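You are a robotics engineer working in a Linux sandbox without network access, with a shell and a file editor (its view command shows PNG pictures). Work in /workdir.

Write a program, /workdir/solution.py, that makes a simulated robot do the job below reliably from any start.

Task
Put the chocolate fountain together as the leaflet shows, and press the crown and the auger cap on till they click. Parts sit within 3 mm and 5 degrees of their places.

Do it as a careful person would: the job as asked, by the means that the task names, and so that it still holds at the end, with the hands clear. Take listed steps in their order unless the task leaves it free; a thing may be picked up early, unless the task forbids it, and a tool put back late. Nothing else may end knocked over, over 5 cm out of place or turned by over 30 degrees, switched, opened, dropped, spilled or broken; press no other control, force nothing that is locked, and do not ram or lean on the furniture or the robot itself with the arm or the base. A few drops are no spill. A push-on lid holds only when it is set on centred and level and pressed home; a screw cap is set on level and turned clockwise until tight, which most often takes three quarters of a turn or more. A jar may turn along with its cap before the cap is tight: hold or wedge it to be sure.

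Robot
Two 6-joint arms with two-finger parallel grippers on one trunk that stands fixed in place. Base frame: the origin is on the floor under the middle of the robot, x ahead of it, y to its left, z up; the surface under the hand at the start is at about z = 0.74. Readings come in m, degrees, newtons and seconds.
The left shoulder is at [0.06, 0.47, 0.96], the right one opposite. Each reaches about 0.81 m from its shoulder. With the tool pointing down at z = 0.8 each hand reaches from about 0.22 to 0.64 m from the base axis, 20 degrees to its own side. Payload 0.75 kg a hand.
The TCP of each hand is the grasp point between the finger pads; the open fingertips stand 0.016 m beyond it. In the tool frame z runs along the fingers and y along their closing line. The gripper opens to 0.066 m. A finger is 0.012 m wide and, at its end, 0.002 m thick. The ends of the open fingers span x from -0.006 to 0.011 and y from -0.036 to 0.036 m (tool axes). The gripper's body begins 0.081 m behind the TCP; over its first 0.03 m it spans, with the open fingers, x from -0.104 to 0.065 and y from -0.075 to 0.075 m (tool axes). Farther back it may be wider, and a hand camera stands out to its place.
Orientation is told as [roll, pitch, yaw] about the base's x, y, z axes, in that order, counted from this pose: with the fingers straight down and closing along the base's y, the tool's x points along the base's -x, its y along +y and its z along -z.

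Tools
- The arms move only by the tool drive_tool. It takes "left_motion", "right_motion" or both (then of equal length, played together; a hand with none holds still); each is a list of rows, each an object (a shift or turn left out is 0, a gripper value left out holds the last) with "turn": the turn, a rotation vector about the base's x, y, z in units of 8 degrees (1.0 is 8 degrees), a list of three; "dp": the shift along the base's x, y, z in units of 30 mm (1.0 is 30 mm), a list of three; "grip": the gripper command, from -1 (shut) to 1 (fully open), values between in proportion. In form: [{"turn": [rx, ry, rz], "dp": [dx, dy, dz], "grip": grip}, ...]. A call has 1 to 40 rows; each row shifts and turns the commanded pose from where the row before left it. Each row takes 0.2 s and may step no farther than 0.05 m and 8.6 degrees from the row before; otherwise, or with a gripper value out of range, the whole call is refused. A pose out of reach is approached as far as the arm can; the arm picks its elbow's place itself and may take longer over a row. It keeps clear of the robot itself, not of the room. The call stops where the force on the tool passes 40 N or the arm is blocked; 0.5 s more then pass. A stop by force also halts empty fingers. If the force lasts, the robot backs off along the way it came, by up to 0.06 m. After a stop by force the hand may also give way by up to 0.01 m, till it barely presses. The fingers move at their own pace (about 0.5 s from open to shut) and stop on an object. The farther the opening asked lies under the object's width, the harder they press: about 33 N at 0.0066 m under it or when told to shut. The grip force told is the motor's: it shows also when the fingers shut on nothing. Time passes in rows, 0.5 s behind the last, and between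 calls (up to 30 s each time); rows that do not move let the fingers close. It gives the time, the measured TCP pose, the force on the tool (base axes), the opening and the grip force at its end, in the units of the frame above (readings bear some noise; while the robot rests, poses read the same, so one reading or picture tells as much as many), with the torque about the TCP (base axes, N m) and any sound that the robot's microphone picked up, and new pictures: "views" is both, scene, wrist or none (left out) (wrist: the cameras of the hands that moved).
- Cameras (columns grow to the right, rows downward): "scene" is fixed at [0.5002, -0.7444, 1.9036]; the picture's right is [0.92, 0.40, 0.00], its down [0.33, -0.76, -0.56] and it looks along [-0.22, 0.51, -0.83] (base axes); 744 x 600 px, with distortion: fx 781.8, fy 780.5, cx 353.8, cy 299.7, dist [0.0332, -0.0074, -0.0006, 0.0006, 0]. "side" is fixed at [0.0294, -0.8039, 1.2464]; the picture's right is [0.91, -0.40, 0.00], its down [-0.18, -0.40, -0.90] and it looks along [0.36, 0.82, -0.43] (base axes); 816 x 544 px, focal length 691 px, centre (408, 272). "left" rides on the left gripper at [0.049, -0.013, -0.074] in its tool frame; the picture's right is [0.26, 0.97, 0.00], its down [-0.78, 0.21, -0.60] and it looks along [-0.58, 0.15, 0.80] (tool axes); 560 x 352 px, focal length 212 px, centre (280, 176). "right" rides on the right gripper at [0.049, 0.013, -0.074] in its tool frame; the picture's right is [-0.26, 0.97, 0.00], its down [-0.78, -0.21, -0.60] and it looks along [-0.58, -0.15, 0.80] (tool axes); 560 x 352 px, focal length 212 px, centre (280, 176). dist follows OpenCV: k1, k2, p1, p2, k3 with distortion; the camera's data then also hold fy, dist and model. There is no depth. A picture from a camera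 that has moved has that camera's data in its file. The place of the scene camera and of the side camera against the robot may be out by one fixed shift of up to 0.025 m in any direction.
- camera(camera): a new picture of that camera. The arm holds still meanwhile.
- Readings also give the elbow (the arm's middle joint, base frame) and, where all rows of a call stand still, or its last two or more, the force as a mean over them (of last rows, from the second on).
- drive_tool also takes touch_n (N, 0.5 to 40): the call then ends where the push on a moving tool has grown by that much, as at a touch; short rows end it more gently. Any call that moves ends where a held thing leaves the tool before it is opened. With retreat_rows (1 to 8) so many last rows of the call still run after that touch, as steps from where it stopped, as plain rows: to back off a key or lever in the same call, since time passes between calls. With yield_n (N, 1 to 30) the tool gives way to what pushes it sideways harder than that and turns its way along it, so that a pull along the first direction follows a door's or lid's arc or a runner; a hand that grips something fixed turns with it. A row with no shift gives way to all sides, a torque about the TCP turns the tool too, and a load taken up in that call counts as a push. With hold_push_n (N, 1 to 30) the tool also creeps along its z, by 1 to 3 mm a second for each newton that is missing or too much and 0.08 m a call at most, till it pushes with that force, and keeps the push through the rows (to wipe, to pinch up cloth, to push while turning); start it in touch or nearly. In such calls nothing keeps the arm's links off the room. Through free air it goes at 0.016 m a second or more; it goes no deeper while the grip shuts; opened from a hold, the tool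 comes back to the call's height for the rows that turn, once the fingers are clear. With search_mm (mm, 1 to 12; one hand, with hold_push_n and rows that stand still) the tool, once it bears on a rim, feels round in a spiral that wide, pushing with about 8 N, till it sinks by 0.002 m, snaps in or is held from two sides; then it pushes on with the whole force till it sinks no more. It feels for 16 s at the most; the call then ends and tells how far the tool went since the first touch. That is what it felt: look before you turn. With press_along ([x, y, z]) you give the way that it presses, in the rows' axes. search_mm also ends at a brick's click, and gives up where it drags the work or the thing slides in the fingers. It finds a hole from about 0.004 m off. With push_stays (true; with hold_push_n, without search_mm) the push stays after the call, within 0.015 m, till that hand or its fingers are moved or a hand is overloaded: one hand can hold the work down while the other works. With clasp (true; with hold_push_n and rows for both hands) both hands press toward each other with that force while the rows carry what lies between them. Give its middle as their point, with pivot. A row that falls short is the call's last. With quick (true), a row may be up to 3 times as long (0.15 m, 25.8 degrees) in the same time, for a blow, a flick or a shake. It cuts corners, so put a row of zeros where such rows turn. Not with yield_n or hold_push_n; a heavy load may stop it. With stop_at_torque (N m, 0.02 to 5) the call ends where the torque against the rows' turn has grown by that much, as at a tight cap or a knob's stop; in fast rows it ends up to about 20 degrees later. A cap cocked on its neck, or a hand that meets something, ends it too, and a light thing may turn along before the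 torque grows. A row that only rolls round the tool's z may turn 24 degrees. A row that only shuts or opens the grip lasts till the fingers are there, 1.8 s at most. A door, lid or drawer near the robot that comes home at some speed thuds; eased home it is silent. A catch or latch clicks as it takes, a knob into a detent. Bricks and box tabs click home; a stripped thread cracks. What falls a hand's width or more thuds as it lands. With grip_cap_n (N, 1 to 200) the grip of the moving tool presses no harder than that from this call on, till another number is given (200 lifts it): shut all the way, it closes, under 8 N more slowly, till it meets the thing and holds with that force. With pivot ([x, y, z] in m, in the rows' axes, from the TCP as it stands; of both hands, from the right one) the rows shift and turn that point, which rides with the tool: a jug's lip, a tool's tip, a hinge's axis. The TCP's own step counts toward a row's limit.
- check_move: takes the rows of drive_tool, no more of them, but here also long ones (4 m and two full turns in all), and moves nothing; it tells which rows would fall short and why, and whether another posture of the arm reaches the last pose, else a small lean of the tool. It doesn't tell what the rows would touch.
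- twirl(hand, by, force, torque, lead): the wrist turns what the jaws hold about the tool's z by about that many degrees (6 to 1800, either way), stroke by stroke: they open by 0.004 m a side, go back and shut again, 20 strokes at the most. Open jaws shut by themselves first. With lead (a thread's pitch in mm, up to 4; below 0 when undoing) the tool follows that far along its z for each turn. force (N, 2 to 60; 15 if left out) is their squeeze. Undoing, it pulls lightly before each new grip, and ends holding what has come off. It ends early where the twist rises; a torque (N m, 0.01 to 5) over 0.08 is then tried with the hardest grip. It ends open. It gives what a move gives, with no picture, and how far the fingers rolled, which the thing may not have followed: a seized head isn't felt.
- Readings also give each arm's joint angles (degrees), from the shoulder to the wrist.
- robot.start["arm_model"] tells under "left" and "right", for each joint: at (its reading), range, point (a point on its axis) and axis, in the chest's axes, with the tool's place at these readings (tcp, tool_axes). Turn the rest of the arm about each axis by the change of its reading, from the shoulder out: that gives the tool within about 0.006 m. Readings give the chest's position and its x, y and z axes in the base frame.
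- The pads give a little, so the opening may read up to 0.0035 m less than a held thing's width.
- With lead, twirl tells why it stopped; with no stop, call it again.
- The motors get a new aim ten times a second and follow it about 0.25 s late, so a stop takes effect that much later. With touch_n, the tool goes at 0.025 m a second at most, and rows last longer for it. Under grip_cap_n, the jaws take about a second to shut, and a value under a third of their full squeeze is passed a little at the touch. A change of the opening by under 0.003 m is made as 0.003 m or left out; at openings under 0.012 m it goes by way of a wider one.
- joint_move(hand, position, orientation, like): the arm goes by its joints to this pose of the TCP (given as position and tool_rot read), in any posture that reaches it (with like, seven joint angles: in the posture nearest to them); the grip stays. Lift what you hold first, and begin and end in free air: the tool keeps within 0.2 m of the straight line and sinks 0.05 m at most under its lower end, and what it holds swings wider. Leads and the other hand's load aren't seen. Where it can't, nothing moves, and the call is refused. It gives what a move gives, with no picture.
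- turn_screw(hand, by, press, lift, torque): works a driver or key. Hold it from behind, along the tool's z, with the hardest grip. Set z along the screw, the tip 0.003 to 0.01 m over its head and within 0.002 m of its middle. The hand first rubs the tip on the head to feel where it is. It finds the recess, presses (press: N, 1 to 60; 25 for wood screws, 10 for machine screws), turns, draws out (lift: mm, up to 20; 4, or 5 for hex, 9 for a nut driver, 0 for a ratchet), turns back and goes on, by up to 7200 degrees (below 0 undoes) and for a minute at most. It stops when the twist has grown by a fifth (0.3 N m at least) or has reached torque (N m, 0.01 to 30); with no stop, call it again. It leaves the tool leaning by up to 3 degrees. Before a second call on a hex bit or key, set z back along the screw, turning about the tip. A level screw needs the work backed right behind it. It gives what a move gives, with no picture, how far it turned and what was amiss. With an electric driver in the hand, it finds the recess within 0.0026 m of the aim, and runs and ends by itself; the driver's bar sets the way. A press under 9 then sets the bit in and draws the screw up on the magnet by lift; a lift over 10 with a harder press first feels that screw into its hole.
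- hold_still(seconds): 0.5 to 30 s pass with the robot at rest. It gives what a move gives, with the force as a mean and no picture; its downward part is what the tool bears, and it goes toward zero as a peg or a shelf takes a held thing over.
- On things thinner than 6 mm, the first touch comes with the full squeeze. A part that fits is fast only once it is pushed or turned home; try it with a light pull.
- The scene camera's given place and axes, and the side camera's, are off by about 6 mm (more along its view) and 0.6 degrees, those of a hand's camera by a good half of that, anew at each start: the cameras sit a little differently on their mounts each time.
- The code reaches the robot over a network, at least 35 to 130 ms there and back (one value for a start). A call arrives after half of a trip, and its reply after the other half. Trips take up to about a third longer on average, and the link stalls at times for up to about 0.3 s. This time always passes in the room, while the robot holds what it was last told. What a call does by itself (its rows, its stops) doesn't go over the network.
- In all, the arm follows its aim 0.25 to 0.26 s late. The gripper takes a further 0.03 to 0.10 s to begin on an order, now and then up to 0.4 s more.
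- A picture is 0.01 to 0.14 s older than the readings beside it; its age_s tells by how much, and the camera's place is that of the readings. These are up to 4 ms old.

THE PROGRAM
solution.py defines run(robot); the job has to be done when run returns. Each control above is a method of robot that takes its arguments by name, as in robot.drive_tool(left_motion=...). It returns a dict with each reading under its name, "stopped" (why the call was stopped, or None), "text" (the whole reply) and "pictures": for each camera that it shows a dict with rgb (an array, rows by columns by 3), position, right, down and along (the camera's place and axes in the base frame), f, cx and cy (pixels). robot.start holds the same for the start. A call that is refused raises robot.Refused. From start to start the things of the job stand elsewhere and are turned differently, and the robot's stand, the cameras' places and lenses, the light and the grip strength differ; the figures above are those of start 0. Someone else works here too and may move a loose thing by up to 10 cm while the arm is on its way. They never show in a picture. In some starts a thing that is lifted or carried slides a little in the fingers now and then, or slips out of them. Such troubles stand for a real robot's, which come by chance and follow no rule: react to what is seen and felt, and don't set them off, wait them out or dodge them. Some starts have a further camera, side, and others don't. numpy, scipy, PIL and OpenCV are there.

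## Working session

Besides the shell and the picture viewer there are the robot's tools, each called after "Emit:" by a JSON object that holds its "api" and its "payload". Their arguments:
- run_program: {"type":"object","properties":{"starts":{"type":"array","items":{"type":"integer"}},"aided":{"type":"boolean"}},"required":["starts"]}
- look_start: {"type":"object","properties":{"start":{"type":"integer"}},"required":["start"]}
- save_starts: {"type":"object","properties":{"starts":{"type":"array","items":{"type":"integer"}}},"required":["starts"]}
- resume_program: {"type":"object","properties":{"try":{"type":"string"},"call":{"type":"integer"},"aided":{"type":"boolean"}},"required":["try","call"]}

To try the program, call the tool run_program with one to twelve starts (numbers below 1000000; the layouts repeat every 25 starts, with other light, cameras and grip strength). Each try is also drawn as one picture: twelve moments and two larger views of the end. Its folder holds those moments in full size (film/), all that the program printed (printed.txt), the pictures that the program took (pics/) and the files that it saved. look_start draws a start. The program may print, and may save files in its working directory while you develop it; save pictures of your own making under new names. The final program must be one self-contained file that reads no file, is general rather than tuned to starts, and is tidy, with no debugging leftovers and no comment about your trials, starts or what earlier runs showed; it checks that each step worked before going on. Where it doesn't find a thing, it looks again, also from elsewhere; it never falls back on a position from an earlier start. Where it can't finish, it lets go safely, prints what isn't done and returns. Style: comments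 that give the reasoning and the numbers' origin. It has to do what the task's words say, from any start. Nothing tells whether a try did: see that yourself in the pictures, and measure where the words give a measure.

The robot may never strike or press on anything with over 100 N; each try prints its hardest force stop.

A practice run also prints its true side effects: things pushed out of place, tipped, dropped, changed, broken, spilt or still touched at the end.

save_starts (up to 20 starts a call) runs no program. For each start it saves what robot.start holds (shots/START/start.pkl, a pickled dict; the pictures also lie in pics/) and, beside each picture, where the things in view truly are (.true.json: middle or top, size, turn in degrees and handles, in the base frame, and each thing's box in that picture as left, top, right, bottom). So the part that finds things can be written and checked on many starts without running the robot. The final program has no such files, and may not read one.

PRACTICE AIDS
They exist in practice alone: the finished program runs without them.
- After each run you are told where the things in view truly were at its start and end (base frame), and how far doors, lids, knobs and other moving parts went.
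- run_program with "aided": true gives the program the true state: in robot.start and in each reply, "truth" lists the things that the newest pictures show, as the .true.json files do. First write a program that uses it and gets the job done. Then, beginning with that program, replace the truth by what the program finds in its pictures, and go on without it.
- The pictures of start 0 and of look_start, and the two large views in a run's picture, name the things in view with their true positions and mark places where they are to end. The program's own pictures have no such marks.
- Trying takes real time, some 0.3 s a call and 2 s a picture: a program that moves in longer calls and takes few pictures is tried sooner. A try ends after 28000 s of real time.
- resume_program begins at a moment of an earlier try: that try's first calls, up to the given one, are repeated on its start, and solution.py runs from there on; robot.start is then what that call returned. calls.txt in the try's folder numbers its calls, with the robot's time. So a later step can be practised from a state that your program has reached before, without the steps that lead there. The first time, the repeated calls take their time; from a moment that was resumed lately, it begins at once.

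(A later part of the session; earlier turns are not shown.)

View /workdir/pics/all_scene0.png

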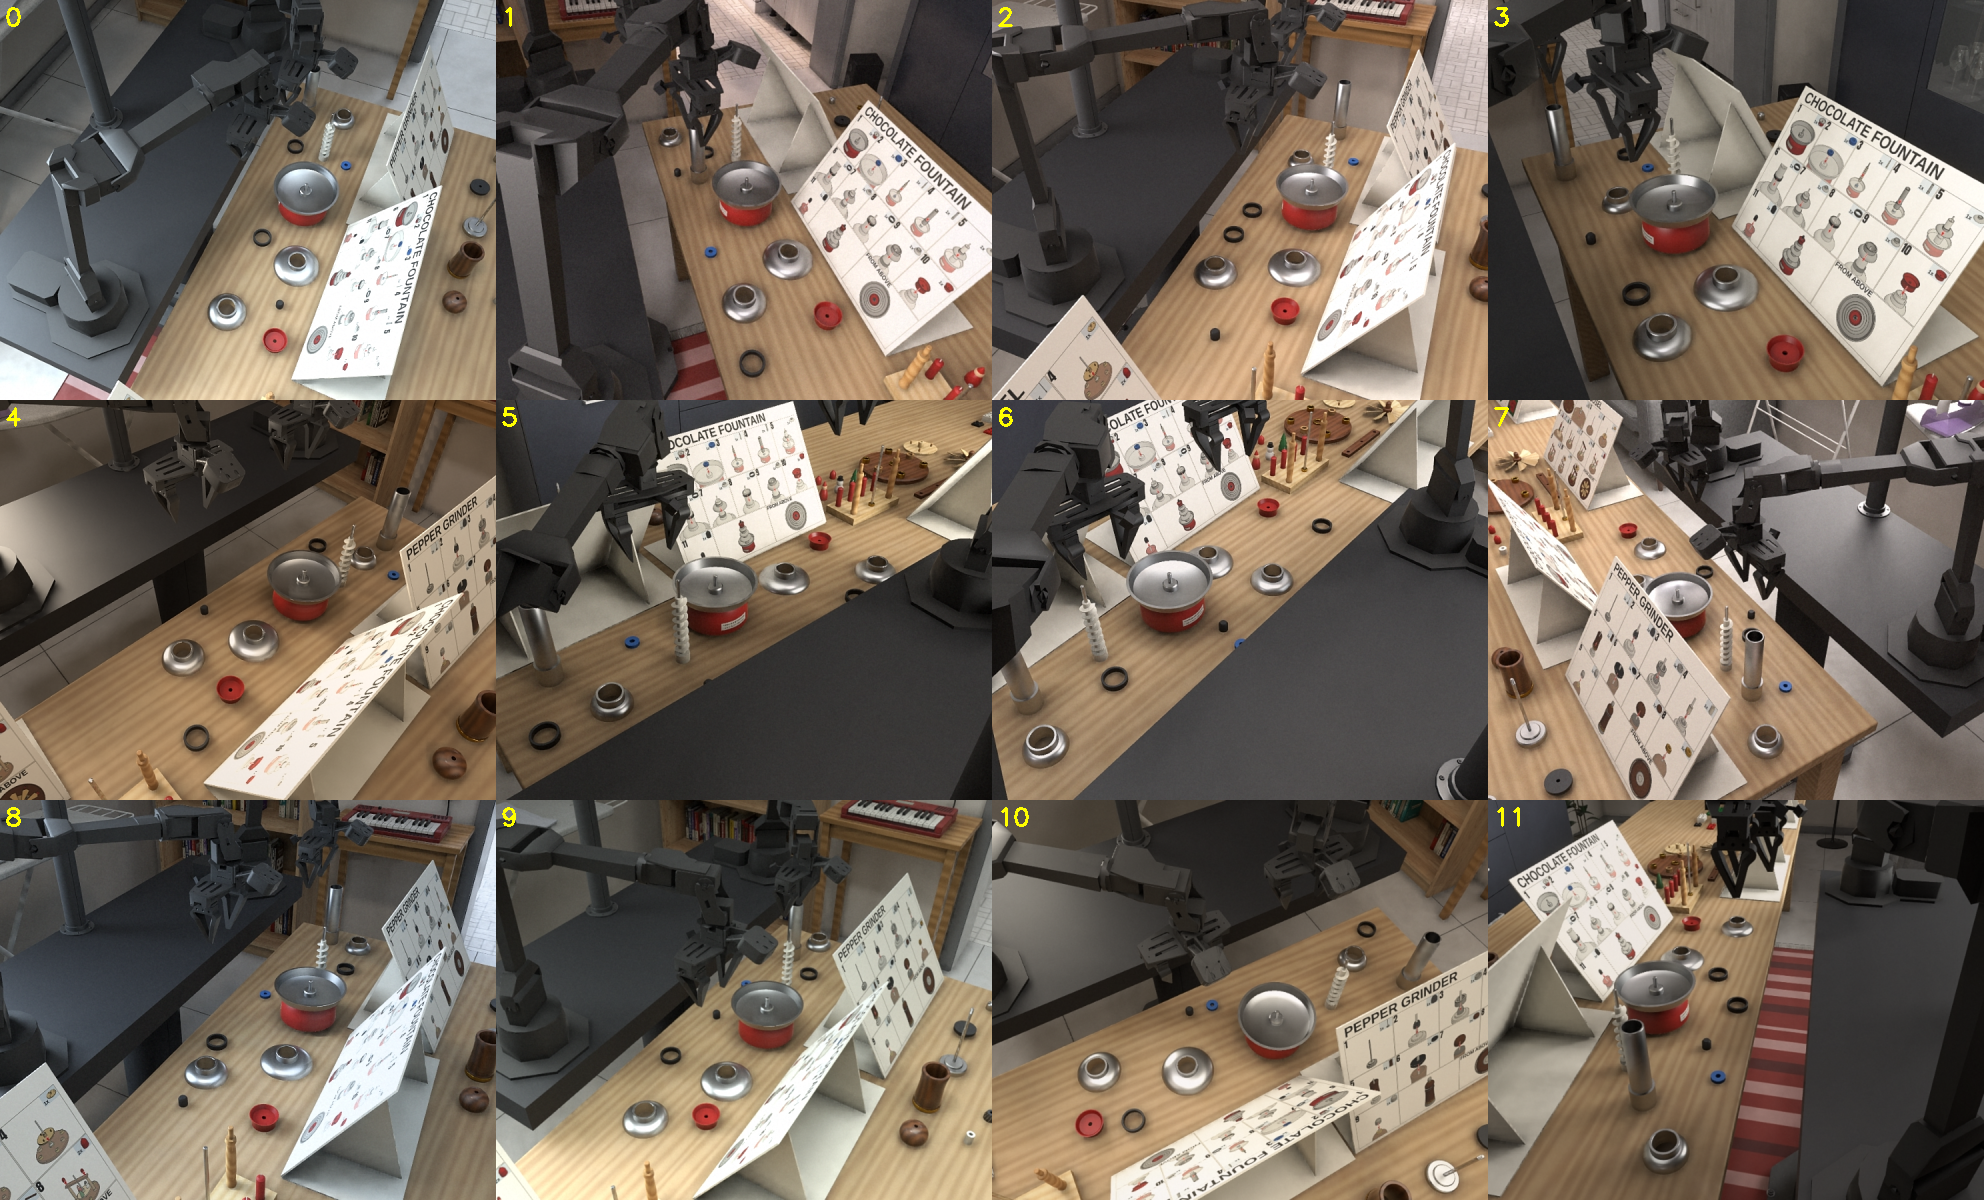

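View /workdir/pics/z.png

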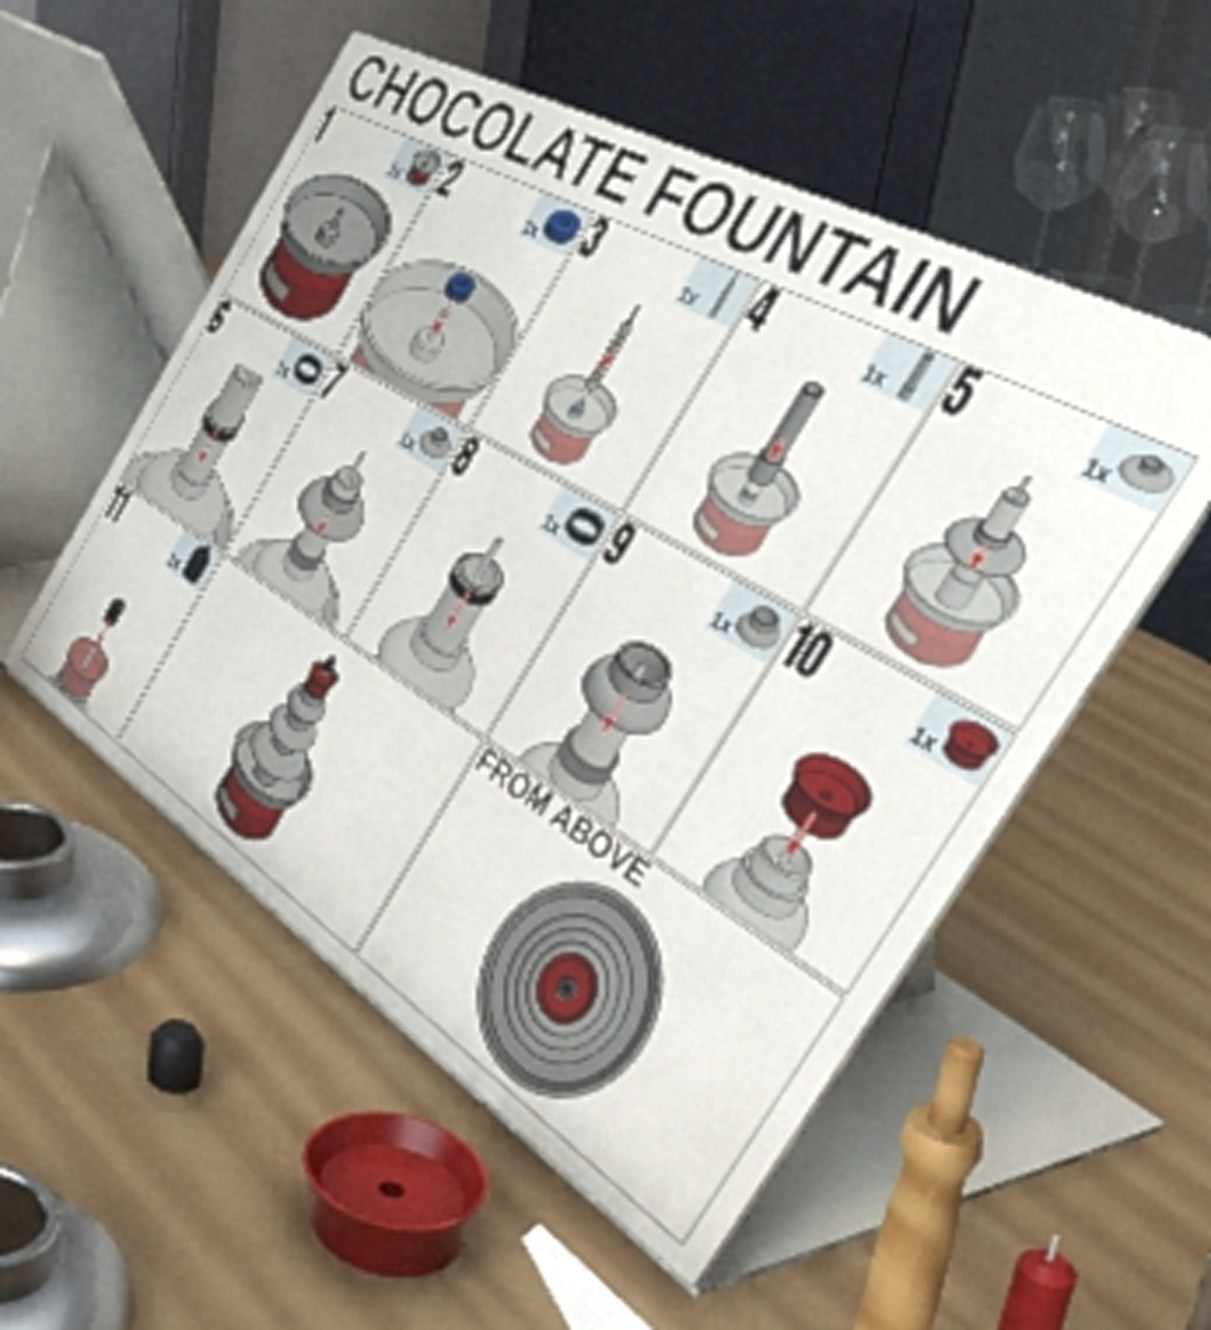

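View /workdir/pics/all_side0.png

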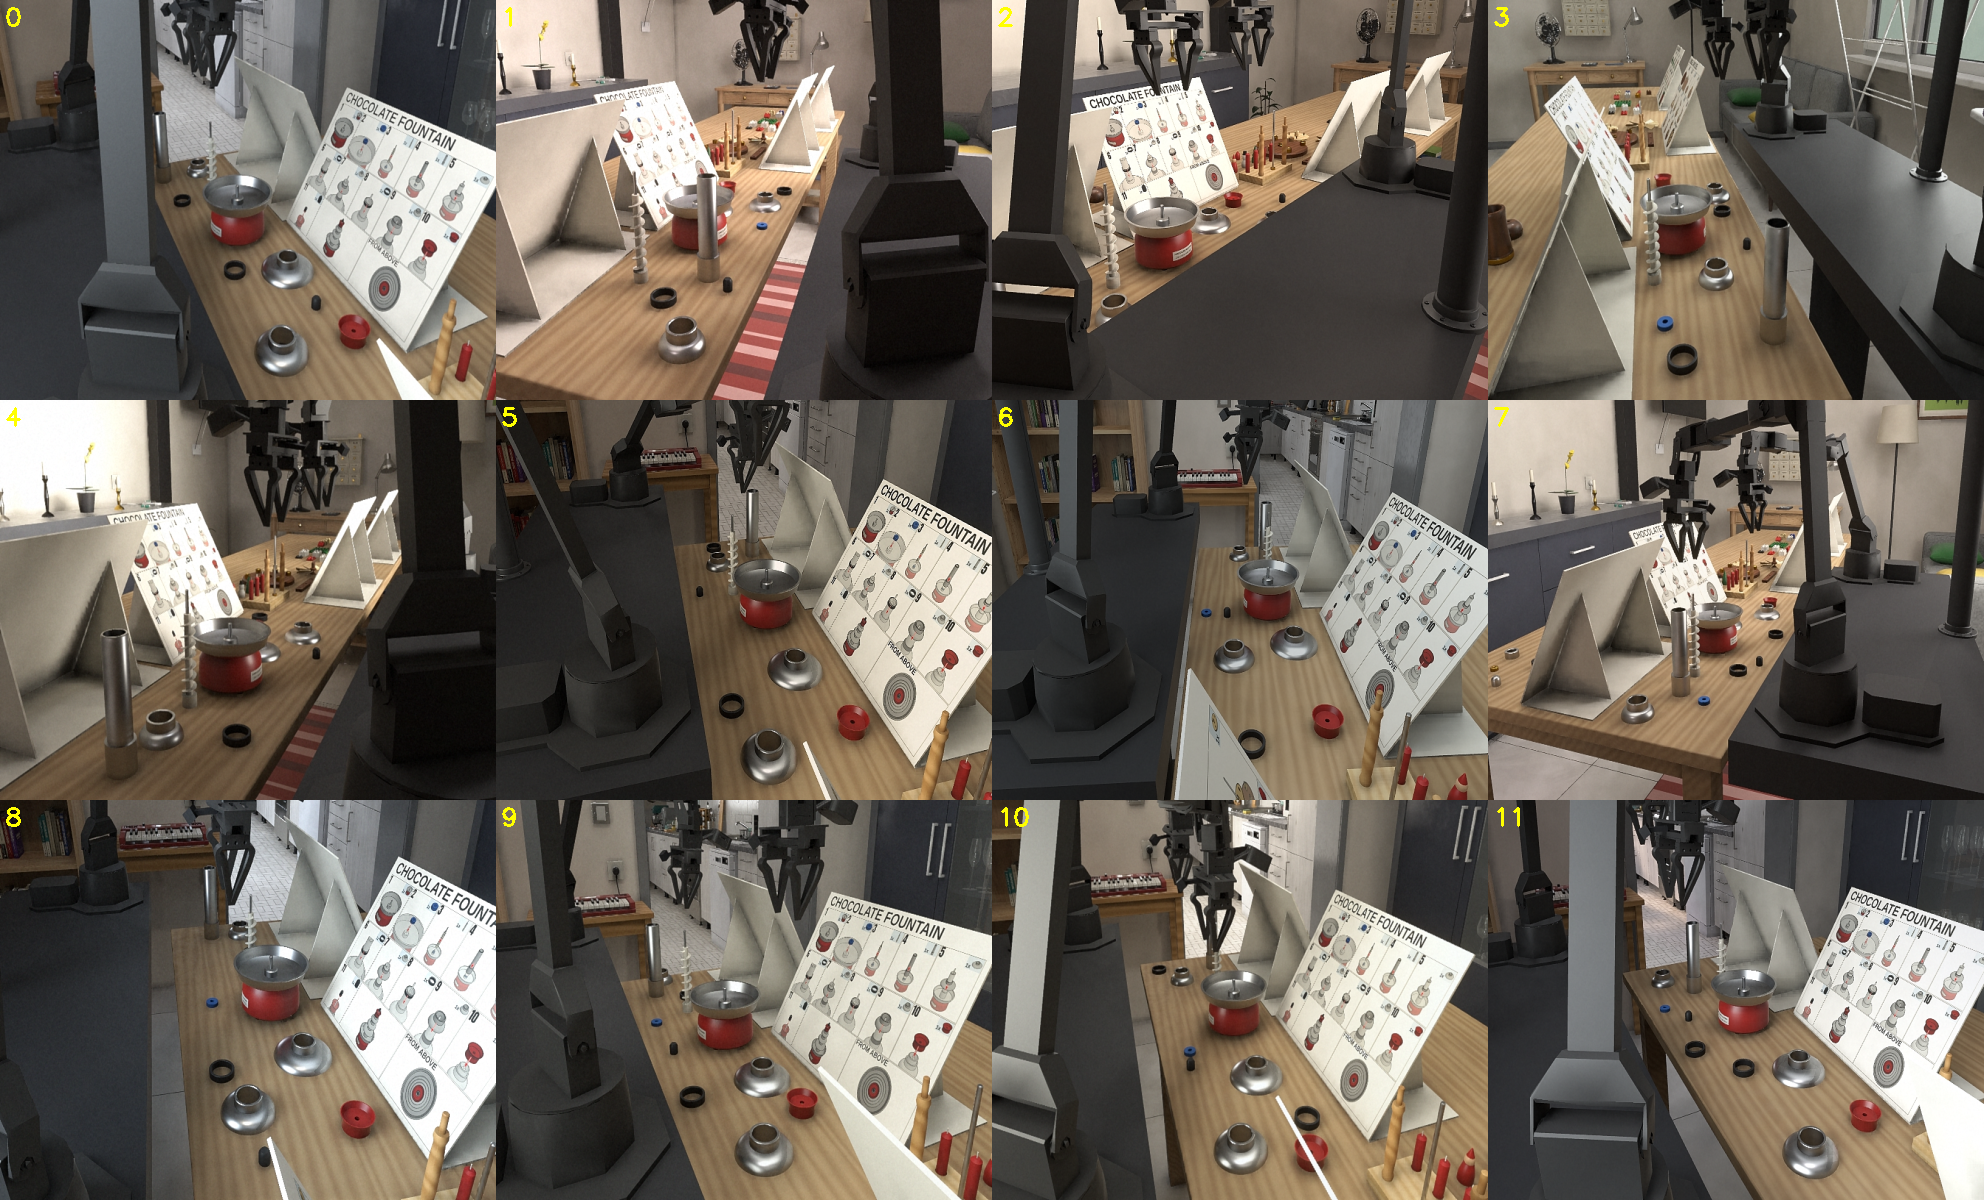

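```bash
cd /workdir; python3 - <<'E'
import json,glob,os,pickle, numpy as np, cv2
short={'auger bearing':'be','auger cap':'cap','fountain auger':'au','fountain base':'B','fountain crown':'cr','fountain tower':'to','large tier':'L','medium tier':'M','small tier':'S','tier spacer':'sp','leaflet':'leaf'}
ims=[]
for s in range(40):
    th={}
    for c in ['scene','side','left','right']:
        p=f'shots/{s}/pics/000_{c}.true.json'
        if os.path.exists(p):
            for t in json.load(open(p))['things']:
                th[(t['name'],tuple(t['centre']))]=t
    st=pickle.load(open(f'shots/{s}/start.pkl','rb'))
    B=[t for t in th.values() if t['name']=='fountain base'][0]
    print(s,'B',B['centre'],B['foot_top_z'],'n',sum(t['name'] in short and t['name']!='leaflet' for t in th.values()), 'maxtilt',max(t['tilt'] for t in th.values()),'scene',np.round(st['pictures']['scene']['position'],2),st['pictures']['scene']['f'],st['pictures']['scene']['rgb'].shape[:2],'side',np.round(st['pictures']['side']['position'],2),'f',st['pictures']['left']['f'],st['pictures']['right']['f'], st['chest position'], st['arm_model']['left']['point'][1])
    if s<25:
        im=np.full((330,400,3),255,np.uint8)
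        P=lambda x,y:(int(200-y*300),int(300-x*400+20)) if 0 else (int(200-y*320),int(310-x*320))
        for t in th.values():
            x,y,_=t['centre']
            if t['name']=='leaflet':
                cv2.rectangle(im,P(x-.0965,y-.21),P(x+.0965,y+.21),(150,150,150),1)
            else:
                cv2.circle(im,P(x,y),int(t['size'][0]*160),(0,0,200) if t['name'] in short else (0,150,0),1)
                cv2.putText(im,short.get(t['name'],''),P(x,y),0,0.4,(0,0,0),1)
        for y in (.47,-.47): cv2.circle(im,P(.06,y),4,(255,0,0),-1); cv2.circle(im,P(.06,y),int(.6*320),(255,200,200),1)
        cv2.putText(im,str(s),(5,25),0,0.8,(0,0,0),2); cv2.rectangle(im,(0,0),(399,329),(0,0,0),1)
        ims.append(im)
cv2.imwrite('pics/layouts.png',np.vstack([np.hstack(ims[i*5:i*5+5]) for i in range(5)]))
E
```

```text
0 B [0.361, 0.009, 0.791] [0.74, 0.842] n 11 maxtilt 0 scene [ 0.5  -0.74  1.9 ] 781.8 (600, 744) side [ 0.03 -0.8   1.25] f 211.5 211.5 [-0.0001, 0.0001, 0.96] [0.06, 0.47, 0.0]
1 B [0.459, -0.06, 0.791] [0.74, 0.842] n 11 maxtilt 0 scene [ 0.19 -0.74  1.48] 626.6 (600, 744) side [0.1  0.76 1.11] f 211.5 211.5 [0.0001, -0.0002, 0.96] [0.06, 0.47, 0.0]
2 B [0.385, 0.0, 0.791] [0.74, 0.842] n 11 maxtilt 0 scene [ 0.62 -1.    1.56] 830.0 (600, 744) side [-0.29  0.63  1.19] f 211.5 211.5 [0.0001, 0.0001, 0.9599] [0.06, 0.47, 0.0]
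3 B [0.435, 0.0, 0.791] [0.74, 0.842] n 11 maxtilt 0 scene [ 0.13 -0.76  1.38] 801.2 (600, 744) side [0.49 0.83 1.16] f 211.5 211.5 [0.0001, 0.0, 0.9601] [0.06, 0.47, 0.0]
4 B [0.444, 0.043, 0.791] [0.74, 0.842] n 11 maxtilt 0 scene [ 0.84 -0.5   1.49] 636.9 (600, 744) side [0.07 0.82 1.09] f 211.5 211.5 [-0.0001, 0.0001, 0.9597] [0.06, 0.47, 0.0]
5 B [0.379, -0.145, 0.791] [0.74, 0.842] n 11 maxtilt 0 scene [-0.26  0.36  1.44] 804.1 (600, 744) side [ 0.14 -0.97  1.24] f 211.5 211.5 [0.0, 0.0, 0.9599] [0.06, 0.47, 0.0]
6 B [0.383, -0.043, 0.791] [0.74, 0.842] n 11 maxtilt 0 scene [-0.16  0.45  1.51] 782.3 (600, 744) side [ 0.27 -0.93  1.21] f 211.5 211.5 [0.0001, -0.0002, 0.96] [0.06, 0.47, 0.0]
7 B [0.43, 0.03, 0.791] [0.74, 0.842] n 11 maxtilt 0 scene [0.85 0.91 1.65] 830.0 (600, 744) side [-0.05  1.19  1.2 ] f 211.5 211.5 [0.0002, -0.0, 0.9601] [0.06, 0.47, 0.0]
8 B [0.435, 0.05, 0.791] [0.74, 0.842] n 11 maxtilt 0 scene [ 0.79 -0.94  1.53] 830.0 (600, 744) side [ 0.22 -0.78  1.24] f 211.5 211.5 [0.0, -0.0001, 0.9599] [0.06, 0.47, 0.0]
9 B [0.385, -0.1, 0.791] [0.74, 0.842] n 11 maxtilt 0 scene [ 0.84 -0.96  1.63] 830.0 (600, 744) side [ 0.07 -0.93  1.15] f 211.5 211.5 [-0.0001, 0.0, 0.96] [0.06, 0.47, 0.0]
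10 B [0.426, 0.053, 0.791] [0.74, 0.842] n 11 maxtilt 0 scene [ 0.78 -0.26  1.65] 682.2 (600, 744) side [ 0.16 -0.82  1.22] f 211.5 211.5 [-0.0, 0.0001, 0.96] [0.06, 0.47, 0.0]
11 B [0.485, 0.05, 0.791] [0.74, 0.842] n 11 maxtilt 0 scene [0.2  0.75 1.36] 675.4 (600, 744) side [ 0.03 -0.78  1.2 ] f 211.5 211.5 [-0.0001, 0.0001, 0.9598] [0.06, 0.47, 0.0]
12 B [0.421, -0.008, 0.791] [0.74, 0.842] n 11 maxtilt 0 scene [0.78 0.33 1.63] 736.2 (600, 744) side [ 0.11 -0.85  1.13] f 211.5 211.5 [-0.0, -0.0001, 0.96] [0.06, 0.47, 0.0]
13 B [0.383, -0.016, 0.791] [0.74, 0.842] n 11 maxtilt 0 scene [ 0.12 -0.77  1.39] 774.4 (600, 744) side [ 0.84 -1.09  1.19] f 211.5 211.5 [-0.0001, 0.0001, 0.96] [0.06, 0.47, 0.0]
14 B [0.396, 0.048, 0.791] [0.74, 0.842] n 11 maxtilt 0 scene [0.76 0.63 1.42] 726.4 (600, 744) side [ 0.03 -1.12  1.3 ] f 211.5 211.5 [0.0, 0.0, 0.9602] [0.06, 0.47, 0.0]
15 B [0.432, -0.121, 0.791] [0.74, 0.842] n 11 maxtilt 0 scene [ 0.17 -0.84  1.42] 818.3 (600, 744) side [-0.24  0.54  1.1 ] f 211.5 211.5 [-0.0001, 0.0001, 0.9601] [0.06, 0.47, 0.0]
16 B [0.485, 0.05, 0.791] [0.74, 0.842] n 11 maxtilt 0 scene [ 0.22 -0.65  1.51] 637.0 (600, 744) side [0.02 0.79 1.22] f 211.5 211.5 [-0.0002, 0.0, 0.96] [0.06, 0.47, 0.0]
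17 B [0.362, 0.064, 0.791] [0.74, 0.842] n 11 maxtilt 0 scene [ 0.73 -0.38  1.56] 648.6 (600, 744) side [-0.04 -1.09  1.36] f 211.5 211.5 [0.0001, -0.0001, 0.9599] [0.06, 0.47, 0.0]
18 B [0.485, -0.05, 0.791] [0.74, 0.842] n 11 maxtilt 0 scene [0.83 0.34 1.62] 715.7 (600, 744) side [ 0.25 -0.94  1.21] f 211.5 211.5 [0.0, 0.0001, 0.9601] [0.06, 0.47, 0.0]
19 B [0.36, -0.028, 0.791] [0.74, 0.842] n 11 maxtilt 0 scene [ 0.13 -0.77  1.4 ] 749.3 (600, 744) side [-0.16 -1.52  1.45] f 211.5 211.5 [0.0001, -0.0001, 0.9599] [0.06, 0.47, 0.0]
20 B [0.385, 0.0, 0.791] [0.74, 0.842] n 11 maxtilt 0 scene [ 0.2  -0.73  1.47] 730.5 (600, 744) side [ 0.68 -1.14  1.31] f 211.5 211.5 [0.0001, -0.0001, 0.96] [0.06, 0.47, 0.0]
21 B [0.517, 0.024, 0.791] [0.74, 0.842] n 11 maxtilt 0 scene [0.51 0.69 1.49] 717.7 (600, 744) side [ 0.21 -0.8   1.26] f 211.5 211.5 [0.0002, 0.0001, 0.9599] [0.06, 0.47, 0.0]
22 B [0.473, -0.047, 0.791] [0.74, 0.842] n 11 maxtilt 0 scene [0.55 0.57 1.58] 603.9 (600, 744) side [ 0.06 -1.15  1.41] f 211.5 211.5 [0.0, -0.0, 0.9601] [0.06, 0.47, 0.0]
23 B [0.415, 0.029, 0.791] [0.74, 0.842] n 11 maxtilt 0 scene [ 0.6  -0.59  1.54] 591.8 (600, 744) side [ 0.15 -0.78  1.24] f 211.5 211.5 [0.0002, 0.0002, 0.96] [0.06, 0.47, 0.0]
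24 B [0.385, -0.05, 0.791] [0.74, 0.842] n 11 maxtilt 0 scene [-0.26  0.49  1.44] 734.4 (600, 744) side [ 0.01 -1.22  1.29] f 211.5 211.5 [0.0, -0.0, 0.9599] [0.06, 0.47, 0.0]
25 B [0.361, 0.009, 0.791] [0.74, 0.842] n 11 maxtilt 0 scene [-0.16  0.45  1.58] 788.4 (600, 744) side [ 0.07 -0.84  1.17] f 211.5 211.5 [-0.0, -0.0001, 0.9601] [0.06, 0.47, 0.0]
26 B [0.459, -0.06, 0.791] [0.74, 0.842] n 11 maxtilt 0 scene [ 0.13 -0.76  1.44] 650.5 (600, 744) side [ 0.87 -0.67  1.29] f 211.5 211.5 [-0.0, 0.0, 0.96] [0.06, 0.47, 0.0]
27 B [0.385, 0.0, 0.791] [0.74, 0.842] n 11 maxtilt 0 scene [ 0.16 -0.74  1.42] 830.0 (600, 744) side [ 0.76 -0.65  1.26] f 211.5 211.5 [0.0, -0.0002, 0.9601] [0.06, 0.47, 0.0]
28 B [0.435, 0.0, 0.791] [0.74, 0.842] n 11 maxtilt 0 scene [0.76 0.31 1.63] 655.4 (600, 744) side [ 0.09 -0.83  1.22] f 211.5 211.5 [-0.0, -0.0001, 0.96] [0.06, 0.47, 0.0]
29 B [0.444, 0.043, 0.791] [0.74, 0.842] n 11 maxtilt 0 scene [ 0.67 -0.65  1.46] 627.8 (600, 744) side [ 0.12 -0.78  1.27] f 211.5 211.5 [-0.0001, -0.0001, 0.96] [0.06, 0.47, 0.0]
30 B [0.379, -0.145, 0.791] [0.74, 0.842] n 11 maxtilt 0 scene [0.65 0.44 1.47] 745.1 (600, 744) side [ 0.18 -1.01  1.11] f 211.5 211.5 [0.0, -0.0001, 0.9601] [0.06, 0.47, 0.0]
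31 B [0.383, -0.043, 0.791] [0.74, 0.842] n 11 maxtilt 0 scene [ 0.15 -0.86  1.36] 748.4 (600, 744) side [0.22 0.8  1.09] f 211.5 211.5 [-0.0001, -0.0001, 0.96] [0.06, 0.47, 0.0]
32 B [0.43, 0.03, 0.791] [0.74, 0.842] n 11 maxtilt 0 scene [ 0.88 -0.27  1.58] 681.1 (600, 744) side [0.02 0.82 1.23] f 211.5 211.5 [0.0002, -0.0001, 0.9599] [0.06, 0.47, 0.0]
33 B [0.435, 0.05, 0.791] [0.74, 0.842] n 11 maxtilt 0 scene [ 0.76 -0.53  1.45] 622.2 (600, 744) side [ 0.24 -0.77  1.28] f 211.5 211.5 [0.0001, 0.0001, 0.9599] [0.06, 0.47, 0.0]
34 B [0.385, -0.1, 0.791] [0.74, 0.842] n 11 maxtilt 0 scene [-0.17  0.46  1.51] 783.8 (600, 744) side [0.26 0.8  1.16] f 211.5 211.5 [0.0002, -0.0001, 0.96] [0.06, 0.47, 0.0]
35 B [0.426, 0.053, 0.791] [0.74, 0.842] n 11 maxtilt 0 scene [-0.1  -0.66  1.36] 739.1 (600, 744) side [ 0.48 -0.81  1.22] f 211.5 211.5 [0.0002, -0.0002, 0.9599] [0.06, 0.47, 0.0]
36 B [0.485, 0.05, 0.791] [0.74, 0.842] n 11 maxtilt 0 scene [-0.32 -0.79  1.6 ] 830.0 (600, 744) side [ 0.19 -0.85  1.14] f 211.5 211.5 [-0.0002, 0.0002, 0.9599] [0.06, 0.47, 0.0]
37 B [0.421, -0.008, 0.791] [0.74, 0.842] n 11 maxtilt 0 scene [0.45 0.69 1.5 ] 741.7 (600, 744) side [-0.43  0.89  1.41] f 211.5 211.5 [0.0, -0.0, 0.96] [0.06, 0.47, 0.0]
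38 B [0.383, -0.016, 0.791] [0.74, 0.842] n 11 maxtilt 0 scene [ 0.14 -0.74  1.44] 717.8 (600, 744) side [ 0.7  -1.12  1.3 ] f 211.5 211.5 [-0.0001, 0.0002, 0.96] [0.06, 0.47, 0.0]
39 B [0.396, 0.048, 0.791] [0.74, 0.842] n 11 maxtilt 0 scene [ 0.84 -0.3   1.56] 677.1 (600, 744) side [-0.01  0.84  1.22] f 211.5 211.5 [0.0, -0.0, 0.96] [0.06, 0.47, 0.0]
```

View /workdir/pics/layouts.png

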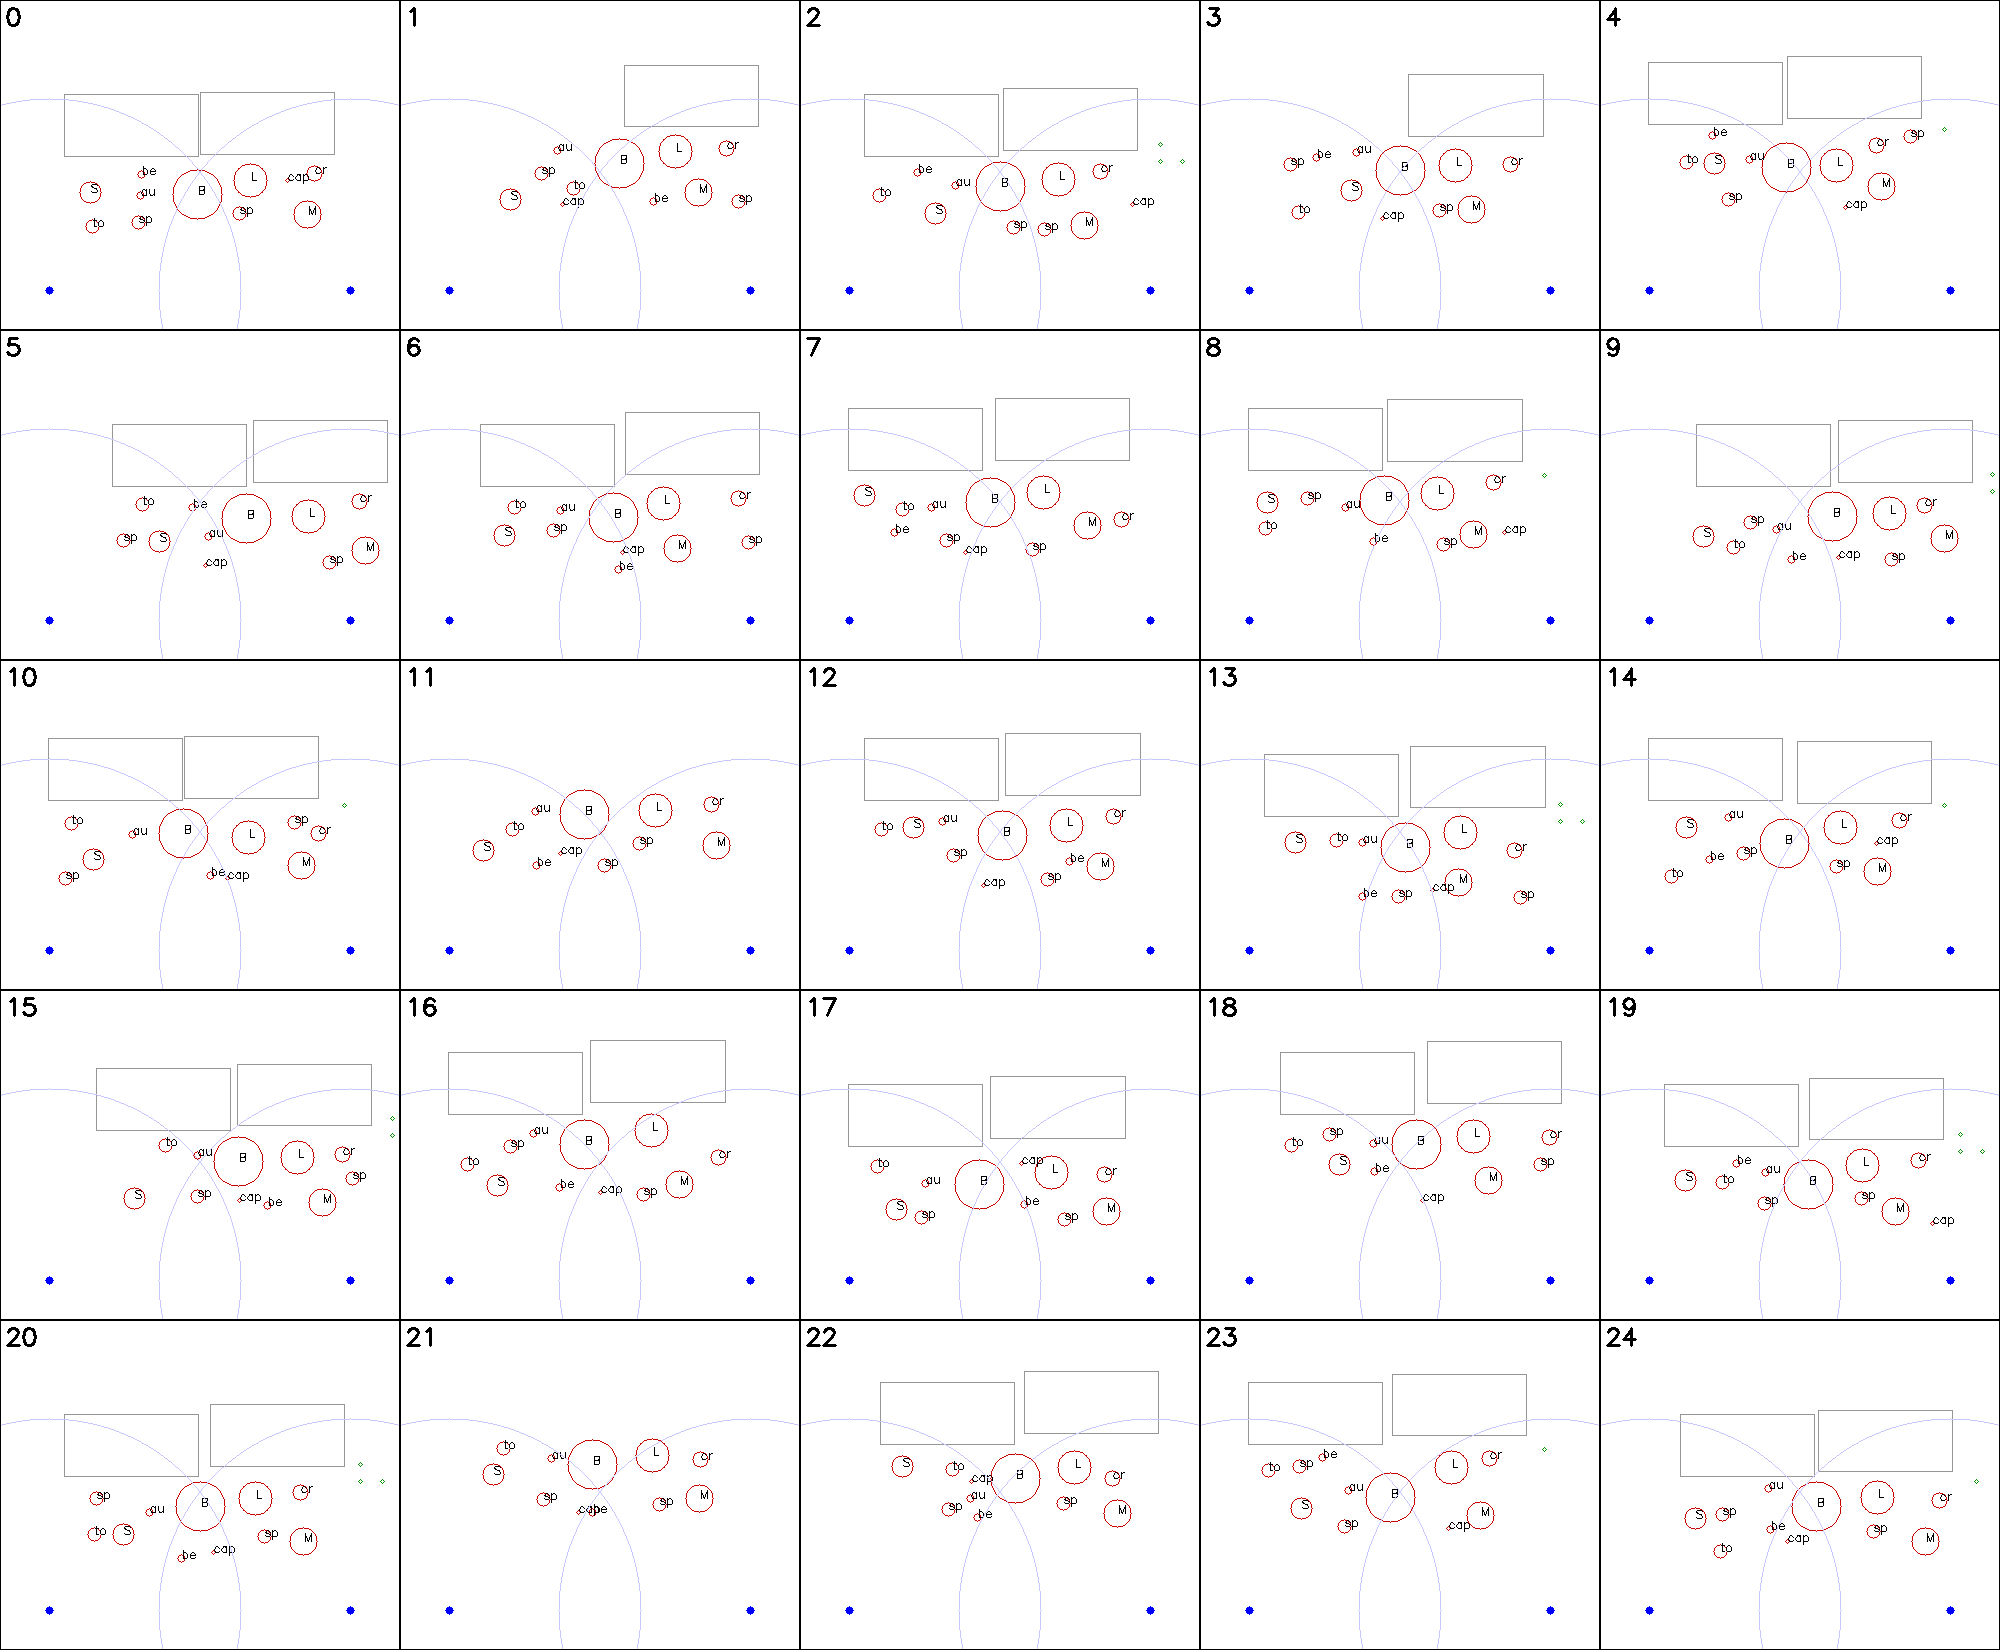

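```bash
mkdir -p /workdir/dev && cd /workdir && cat > dev/explib.py <<'E'
import numpy as np, pickle, time, os, sys
from scipy.spatial.transform import Rotation as Rot
R0=np.diag([-1.,1.,-1.])
SH={'left':np.array([.06,.47,.96]),'right':np.array([.06,-.47,.96])}
def rpy2R(r): return Rot.from_euler('xyz',r,degrees=True).as_matrix()@R0
def toolR(az,tilt,roll=0):
    return Rot.from_euler('z',az,degrees=True).as_matrix()@Rot.from_euler('y',-tilt,degrees=True).as_matrix()@R0@Rot.from_euler('z',roll,degrees=True).as_matrix()
def azim(h,p): return np.degrees(np.arctan2(p[1]-SH[h][1],p[0]-SH[h][0]))
class Exp:
    def __init__(s,robot):
        s.r=robot; s.last=robot.start; s.log=[('start',{},robot.start,None)]
        s.cmd={h:(np.array(s.last[h+'_position']),rpy2R(s.last[h+'_tool_rot'])) for h in SH}
    def pose(s,h): return np.array(s.last[h+'_position']),rpy2R(s.last[h+'_tool_rot'])
    def call(s,name,**k):
        t=time.time(); r=getattr(s.r,name)(**k)
        s.log.append((name,k,r,dict(s.cmd)))
        if 'left_position' in r: s.last=r
        s.dt=time.time()-t
        return r
    def rows(s,h,p,R,step=.03,rstep=6,grip=None):
        p0,Ra=s.cmd[h]; rv=Rot.from_matrix(R@Ra.T).as_rotvec(degrees=True); d=np.asarray(p)-p0
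        n=max(1,int(np.ceil(max(np.linalg.norm(d)/step,np.linalg.norm(rv)/rstep))))
        rows=[{'dp':(d/n/.03).tolist(),'turn':(rv/n/8).tolist()} for i in range(n)]
        if grip is not None: rows[0]['grip']=grip
        return rows
    def move(s,h,p,R=None,step=.03,still=1,grip=None,rstep=6,tag='',**k):
        if R is None: R=s.cmd[h][1]
        rows=s.rows(h,p,R,step,rstep,grip)+[{'dp':[0,0,0]}]*still
        s.cmd[h]=(np.array(p,float),R)
        while rows:
            kk=dict(k)
            if len(rows)>40: kk.pop('views',None)
            r=s.call('drive_tool',**{h+'_motion':rows[:40]},**kk); rows=rows[40:]
            if r['stopped']: break
        pm,Rm=s.pose(h)
        print(len(s.log)-1,tag,h,'cmd',np.round(p,4),'err mm',np.round((pm-p)*1e3,1),'deg',np.round(Rot.from_matrix(Rm@R.T).as_rotvec(degrees=True),1),'F',r[h+'_force'],'w',r[h+'_grip_width'],r[h+'_grasp_force'],'t',r['time_s'],'%.1fs'%s.dt,r['stopped'] or '')
        return r
    def save(s,name='log.pkl'):
        pickle.dump([(a,b,{k:v for k,v in c.items()},d) for a,b,c,d in s.log],open(name,'wb'))
    def thing(s,n):
        for _,_,r,_ in s.log[::-1]:
            for t in r.get('truth',[]) or []:
                if t['name']==n: return t
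E
cat > dev/e1.py <<'E'
def run(robot):
    print(os.getcwd(), os.listdir('.'), [x for x in dir(robot) if not x.startswith('_')])
    e=Exp(robot)
    try:
        print(robot.start['truth'])
        T=lambda n:np.array(e.thing(n)['centre'])
        B=T('fountain base')
        p,R=e.cmd['right']
        r=e.move('right',p+[0,-.1,0],views='wrist'); print(r['text'])
        for i in range(2): e.move('right',e.cmd['right'][0])
        for i in range(6): e.move('right',e.cmd['right'][0]+[.001,0,0])
        for i in range(6): e.move('right',e.cmd['right'][0]-[.001,0,0])
        for i in range(6): e.move('right',e.cmd['right'][0]+[0,.001,0])
        for i in range(6): e.move('right',e.cmd['right'][0]+[0,0,.001])
        for i in range(6): e.move('right',e.cmd['right'][0]-[0,0,.001])
        e.move('left',[.25,.25,1.08],toolR(-30,20))
        for n,tilts,dz in [('fountain base',(20,40),.095),('large tier',(0,30,50),.05),('auger cap',(0,45),.04),('fountain crown',(0,45),.04),('medium tier',(0,45),.05),('tier spacer',(),.04)]:
            c=T(n); az=azim('right',c)
            for t in tilts:
                u=np.array([np.cos(np.radians(az)),np.sin(np.radians(az)),0])
                e.move('right',c+[0,0,dz+.06]-u*.02,toolR(az,t))
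                e.move('right',c+[0,0,dz]-u*.02,toolR(az,t),views='wrist',tag=n)
            e.move('right',e.cmd['right'][0]+[0,0,.08])
        c=np.array([.301,-.122,.746]); az=azim('right',c)
        for t in (0,45): e.move('right',c+[-.01,-.01,.04],toolR(az,t),views='wrist',tag='spacer')
        e.move('right',[.3,-.2,1.0],toolR(45,30))
        for n,tilts,dz in [('fountain tower',(0,),.13),('fountain auger',(0,),.13)]:
            c=T(n); az=azim('left',c)
            u=np.array([np.cos(np.radians(az)),np.sin(np.radians(az)),0])
            e.move('left',c+[0,0,dz+.06]+u*.03,toolR(az,-10))
            e.move('left',c+[0,0,dz]+u*.03,toolR(az,-10),views='wrist',tag=n)
            e.move('left',c+[0,0,dz+.06]+u*.03,toolR(az,-10))
        e.call('camera',camera='scene'); print(e.dt); e.call('camera',camera='side'); print(e.dt)
    finally:
        e.save()
E
cat dev/explib.py dev/e1.py > solution.py
```

```text
(no output)
```

Emit:
{"api": "run_program", "payload": {"starts": [0], "aided": true}}

```text
start 0: the program ran to its end; ended at 101 s after 73 calls; force stops 0; side effects: none; picture: runs/004_start0/film.png
truly, at the start (base frame, m): fountain base middle [0.361, 0.009, 0.791], turned -85.0 degrees; auger bearing middle [0.425, 0.183, 0.744], turned -55.0 degrees; fountain auger middle [0.359, 0.187, 0.829], turned -58.0 degrees; fountain tower middle [0.26, 0.336, 0.824], turned -78.0 degrees; large tier middle [0.405, -0.159, 0.755], turned -95.0 degrees; tier spacer middle [0.275, 0.191, 0.746], turned -179.0 degrees; medium tier middle [0.299, -0.335, 0.755], turned 154.0 degrees; tier spacer middle [0.301, -0.122, 0.746], turned -16.0 degrees; small tier middle [0.367, 0.342, 0.755], turned -112.0 degrees; fountain crown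 middle [0.426, -0.359, 0.751], turned 56.0 degrees; auger cap middle [0.405, -0.273, 0.75], turned -161.0 degrees; leaflet middle [0.576, 0.215, 0.873], turned 90.0 degrees; leaflet middle [0.584, -0.21, 0.873], turned -90.0 degrees
truly, at the end (base frame, m): fountain base middle [0.361, 0.009, 0.791], turned -85.0 degrees; auger bearing middle [0.425, 0.183, 0.744], turned -55.0 degrees; fountain auger middle [0.359, 0.187, 0.829], turned -58.0 degrees; fountain tower middle [0.26, 0.336, 0.824], turned -78.0 degrees; large tier middle [0.405, -0.159, 0.755], turned -95.0 degrees; tier spacer middle [0.275, 0.191, 0.746], turned -179.0 degrees; medium tier middle [0.299, -0.335, 0.755], turned 154.0 degrees; tier spacer middle [0.301, -0.122, 0.746], turned -16.0 degrees; small tier middle [0.367, 0.342, 0.755], turned -112.0 degrees; fountain crown middle [0.426, -0.359, 0.751], turned 56.0 degrees; auger cap middle [0.405, -0.273, 0.75], turned -161.0 degrees; leaflet middle [0.576, 0.215, 0.873], turned 90.0 degrees; leaflet middle [0.584, -0.21, 0.873], turned -90.0 degrees; carousel post middle [0.464, -0.501, 0.819], turned -90.0 degrees; carousel candle middle [0.516, -0.501, 0.778], turned -90.0 degrees
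err mm [-0.6  0.5 22.6] deg [-3.8 14.1  0.2] F [0.9, 0.8, 3.5] w 0.066 0.1 t 68.0 0.9s 
54  right cmd [ 0.4069 -0.3648  0.851 ] err mm [-2.3  0.1 16.3] deg [-4.4 15.4  0.5] F [5.5, 2.0, -2.5] w 0.066 0.1 t 70.4 1.3s 
55 fountain crown right cmd [ 0.4069 -0.3648  0.791 ] err mm [ 0.2  0.6 23.7] deg [-4.2 14.3 -0. ] F [1.0, 0.2, 2.9] w 0.066 0.1 t 71.6 1.3s 
56  right cmd [ 0.4069 -0.3648  0.871 ] err mm [-6.  -0.4 14.1] deg [-4.4 15.7  0.4] F [0.0, 0.0, -4.8] w 0.066 0.1 t 73.0 0.8s 
57  right cmd [ 0.2816 -0.3448  0.865 ] err mm [-1.4 -1.4 21.5] deg [-7.  13.3 -0.1] F [-5.0, -2.0, 0.2] w 0.066 0.0 t 75.5 1.2s 
58 medium tier right cmd [ 0.2816 -0.3448  0.805 ] err mm [ 0.   0.8 23.5] deg [-6.8 12.8 -0. ] F [0.9, 0.2, 2.8] w 0.066 0.1 t 76.7 1.2s 
59  right cmd [ 0.2816 -0.3448  0.865 ] err mm [-1.4  0.6 20.1] deg [-7.6 13.5  0.8] F [4.8, 3.7, -1.2] w 0.066 0.1 t 79.1 1.2s 
60 medium tier right cmd [ 0.2816 -0.3448  0.805 ] err mm [ 0.7  0.5 23.1] deg [-7.3 12.9  0. ] F [-0.1, 0.4, 4.0] w 0.066 0.1 t 80.5 1.0s 
61  right cmd [ 0.2816 -0.3448  0.885 ] err mm [-2.2 -0.8 16.4] deg [-7.4 13.8  0.2] F [0.8, 0.6, -4.8] w 0.066 0.1 t 82.2 1.1s 
62  right cmd [ 0.2816 -0.3448  0.965 ] err mm [-3.  -0.2 16.3] deg [-7.5 13.8  0.4] F [1.4, 0.7, -4.1] w 0.066 0.0 t 83.6 0.7s 
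63 spacer right cmd [ 0.291 -0.132  0.786] err mm [-2.3 -2.8 19.1] deg [-12.2   8.5   0. ] F [-3.4, -5.8, 0.6] w 0.066 0.1 t 86.4 1.6s 
64 spacer right cmd [ 0.291 -0.132  0.786] err mm [-1.9 -3.2 14.8] deg [-13.2   9.2   0.3] F [3.5, 4.6, -4.0] w 0.066 0.1 t 88.9 1.6s 
65  right cmd [ 0.3 -0.2  1. ] err mm [-0.2  0.3 13. ] deg [-11.3  11.4   0.3] F [0.8, 0.1, -4.0] w 0.066 0.1 t 91.3 1.3s 
66  left cmd [0.2849 0.3193 1.014 ] err mm [-2.7  2.5  3.5] deg [-1.   0.7  0.3] F [-4.2, 3.0, -3.5] w 0.066 0.1 t 93.3 1.0s 
67 fountain tower left cmd [0.2849 0.3193 0.954 ] err mm [-0.   0.9  7.1] deg [-1.3  0.2  0.3] F [-0.3, -0.9, 3.7] w 0.066 0.1 t 94.7 1.4s 
68  left cmd [0.2849 0.3193 1.014 ] err mm [-1.8  1.8 -1.2] deg [-0.5  1.4  0.3] F [0.2, -0.2, -3.9] w 0.066 0.1 t 96.1 0.8s 
69  left cmd [0.3808 0.1664 1.019 ] err mm [-1.3  3.   1.7] deg [-0.6  1.   0.7] F [-7.6, 6.7, -4.4] w 0.066 0.0 t 98.3 1.3s 
70 fountain auger left cmd [0.3808 0.1664 0.959 ] err mm [-0.1  1.8  6.2] deg [-0.9  0.7  0.7] F [2.1, -1.3, 3.3] w 0.066 0.1 t 99.5 1.2s 
71  left cmd [0.3808 0.1664 1.019 ] err mm [-0.4  2.1 -3.7] deg [-0.1  1.5  0.5] F [-3.0, 3.8, -3.5] w 0.066 0.0 t 100.7 0.7s 
0.7289810180664062
0.6930360794067383
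```

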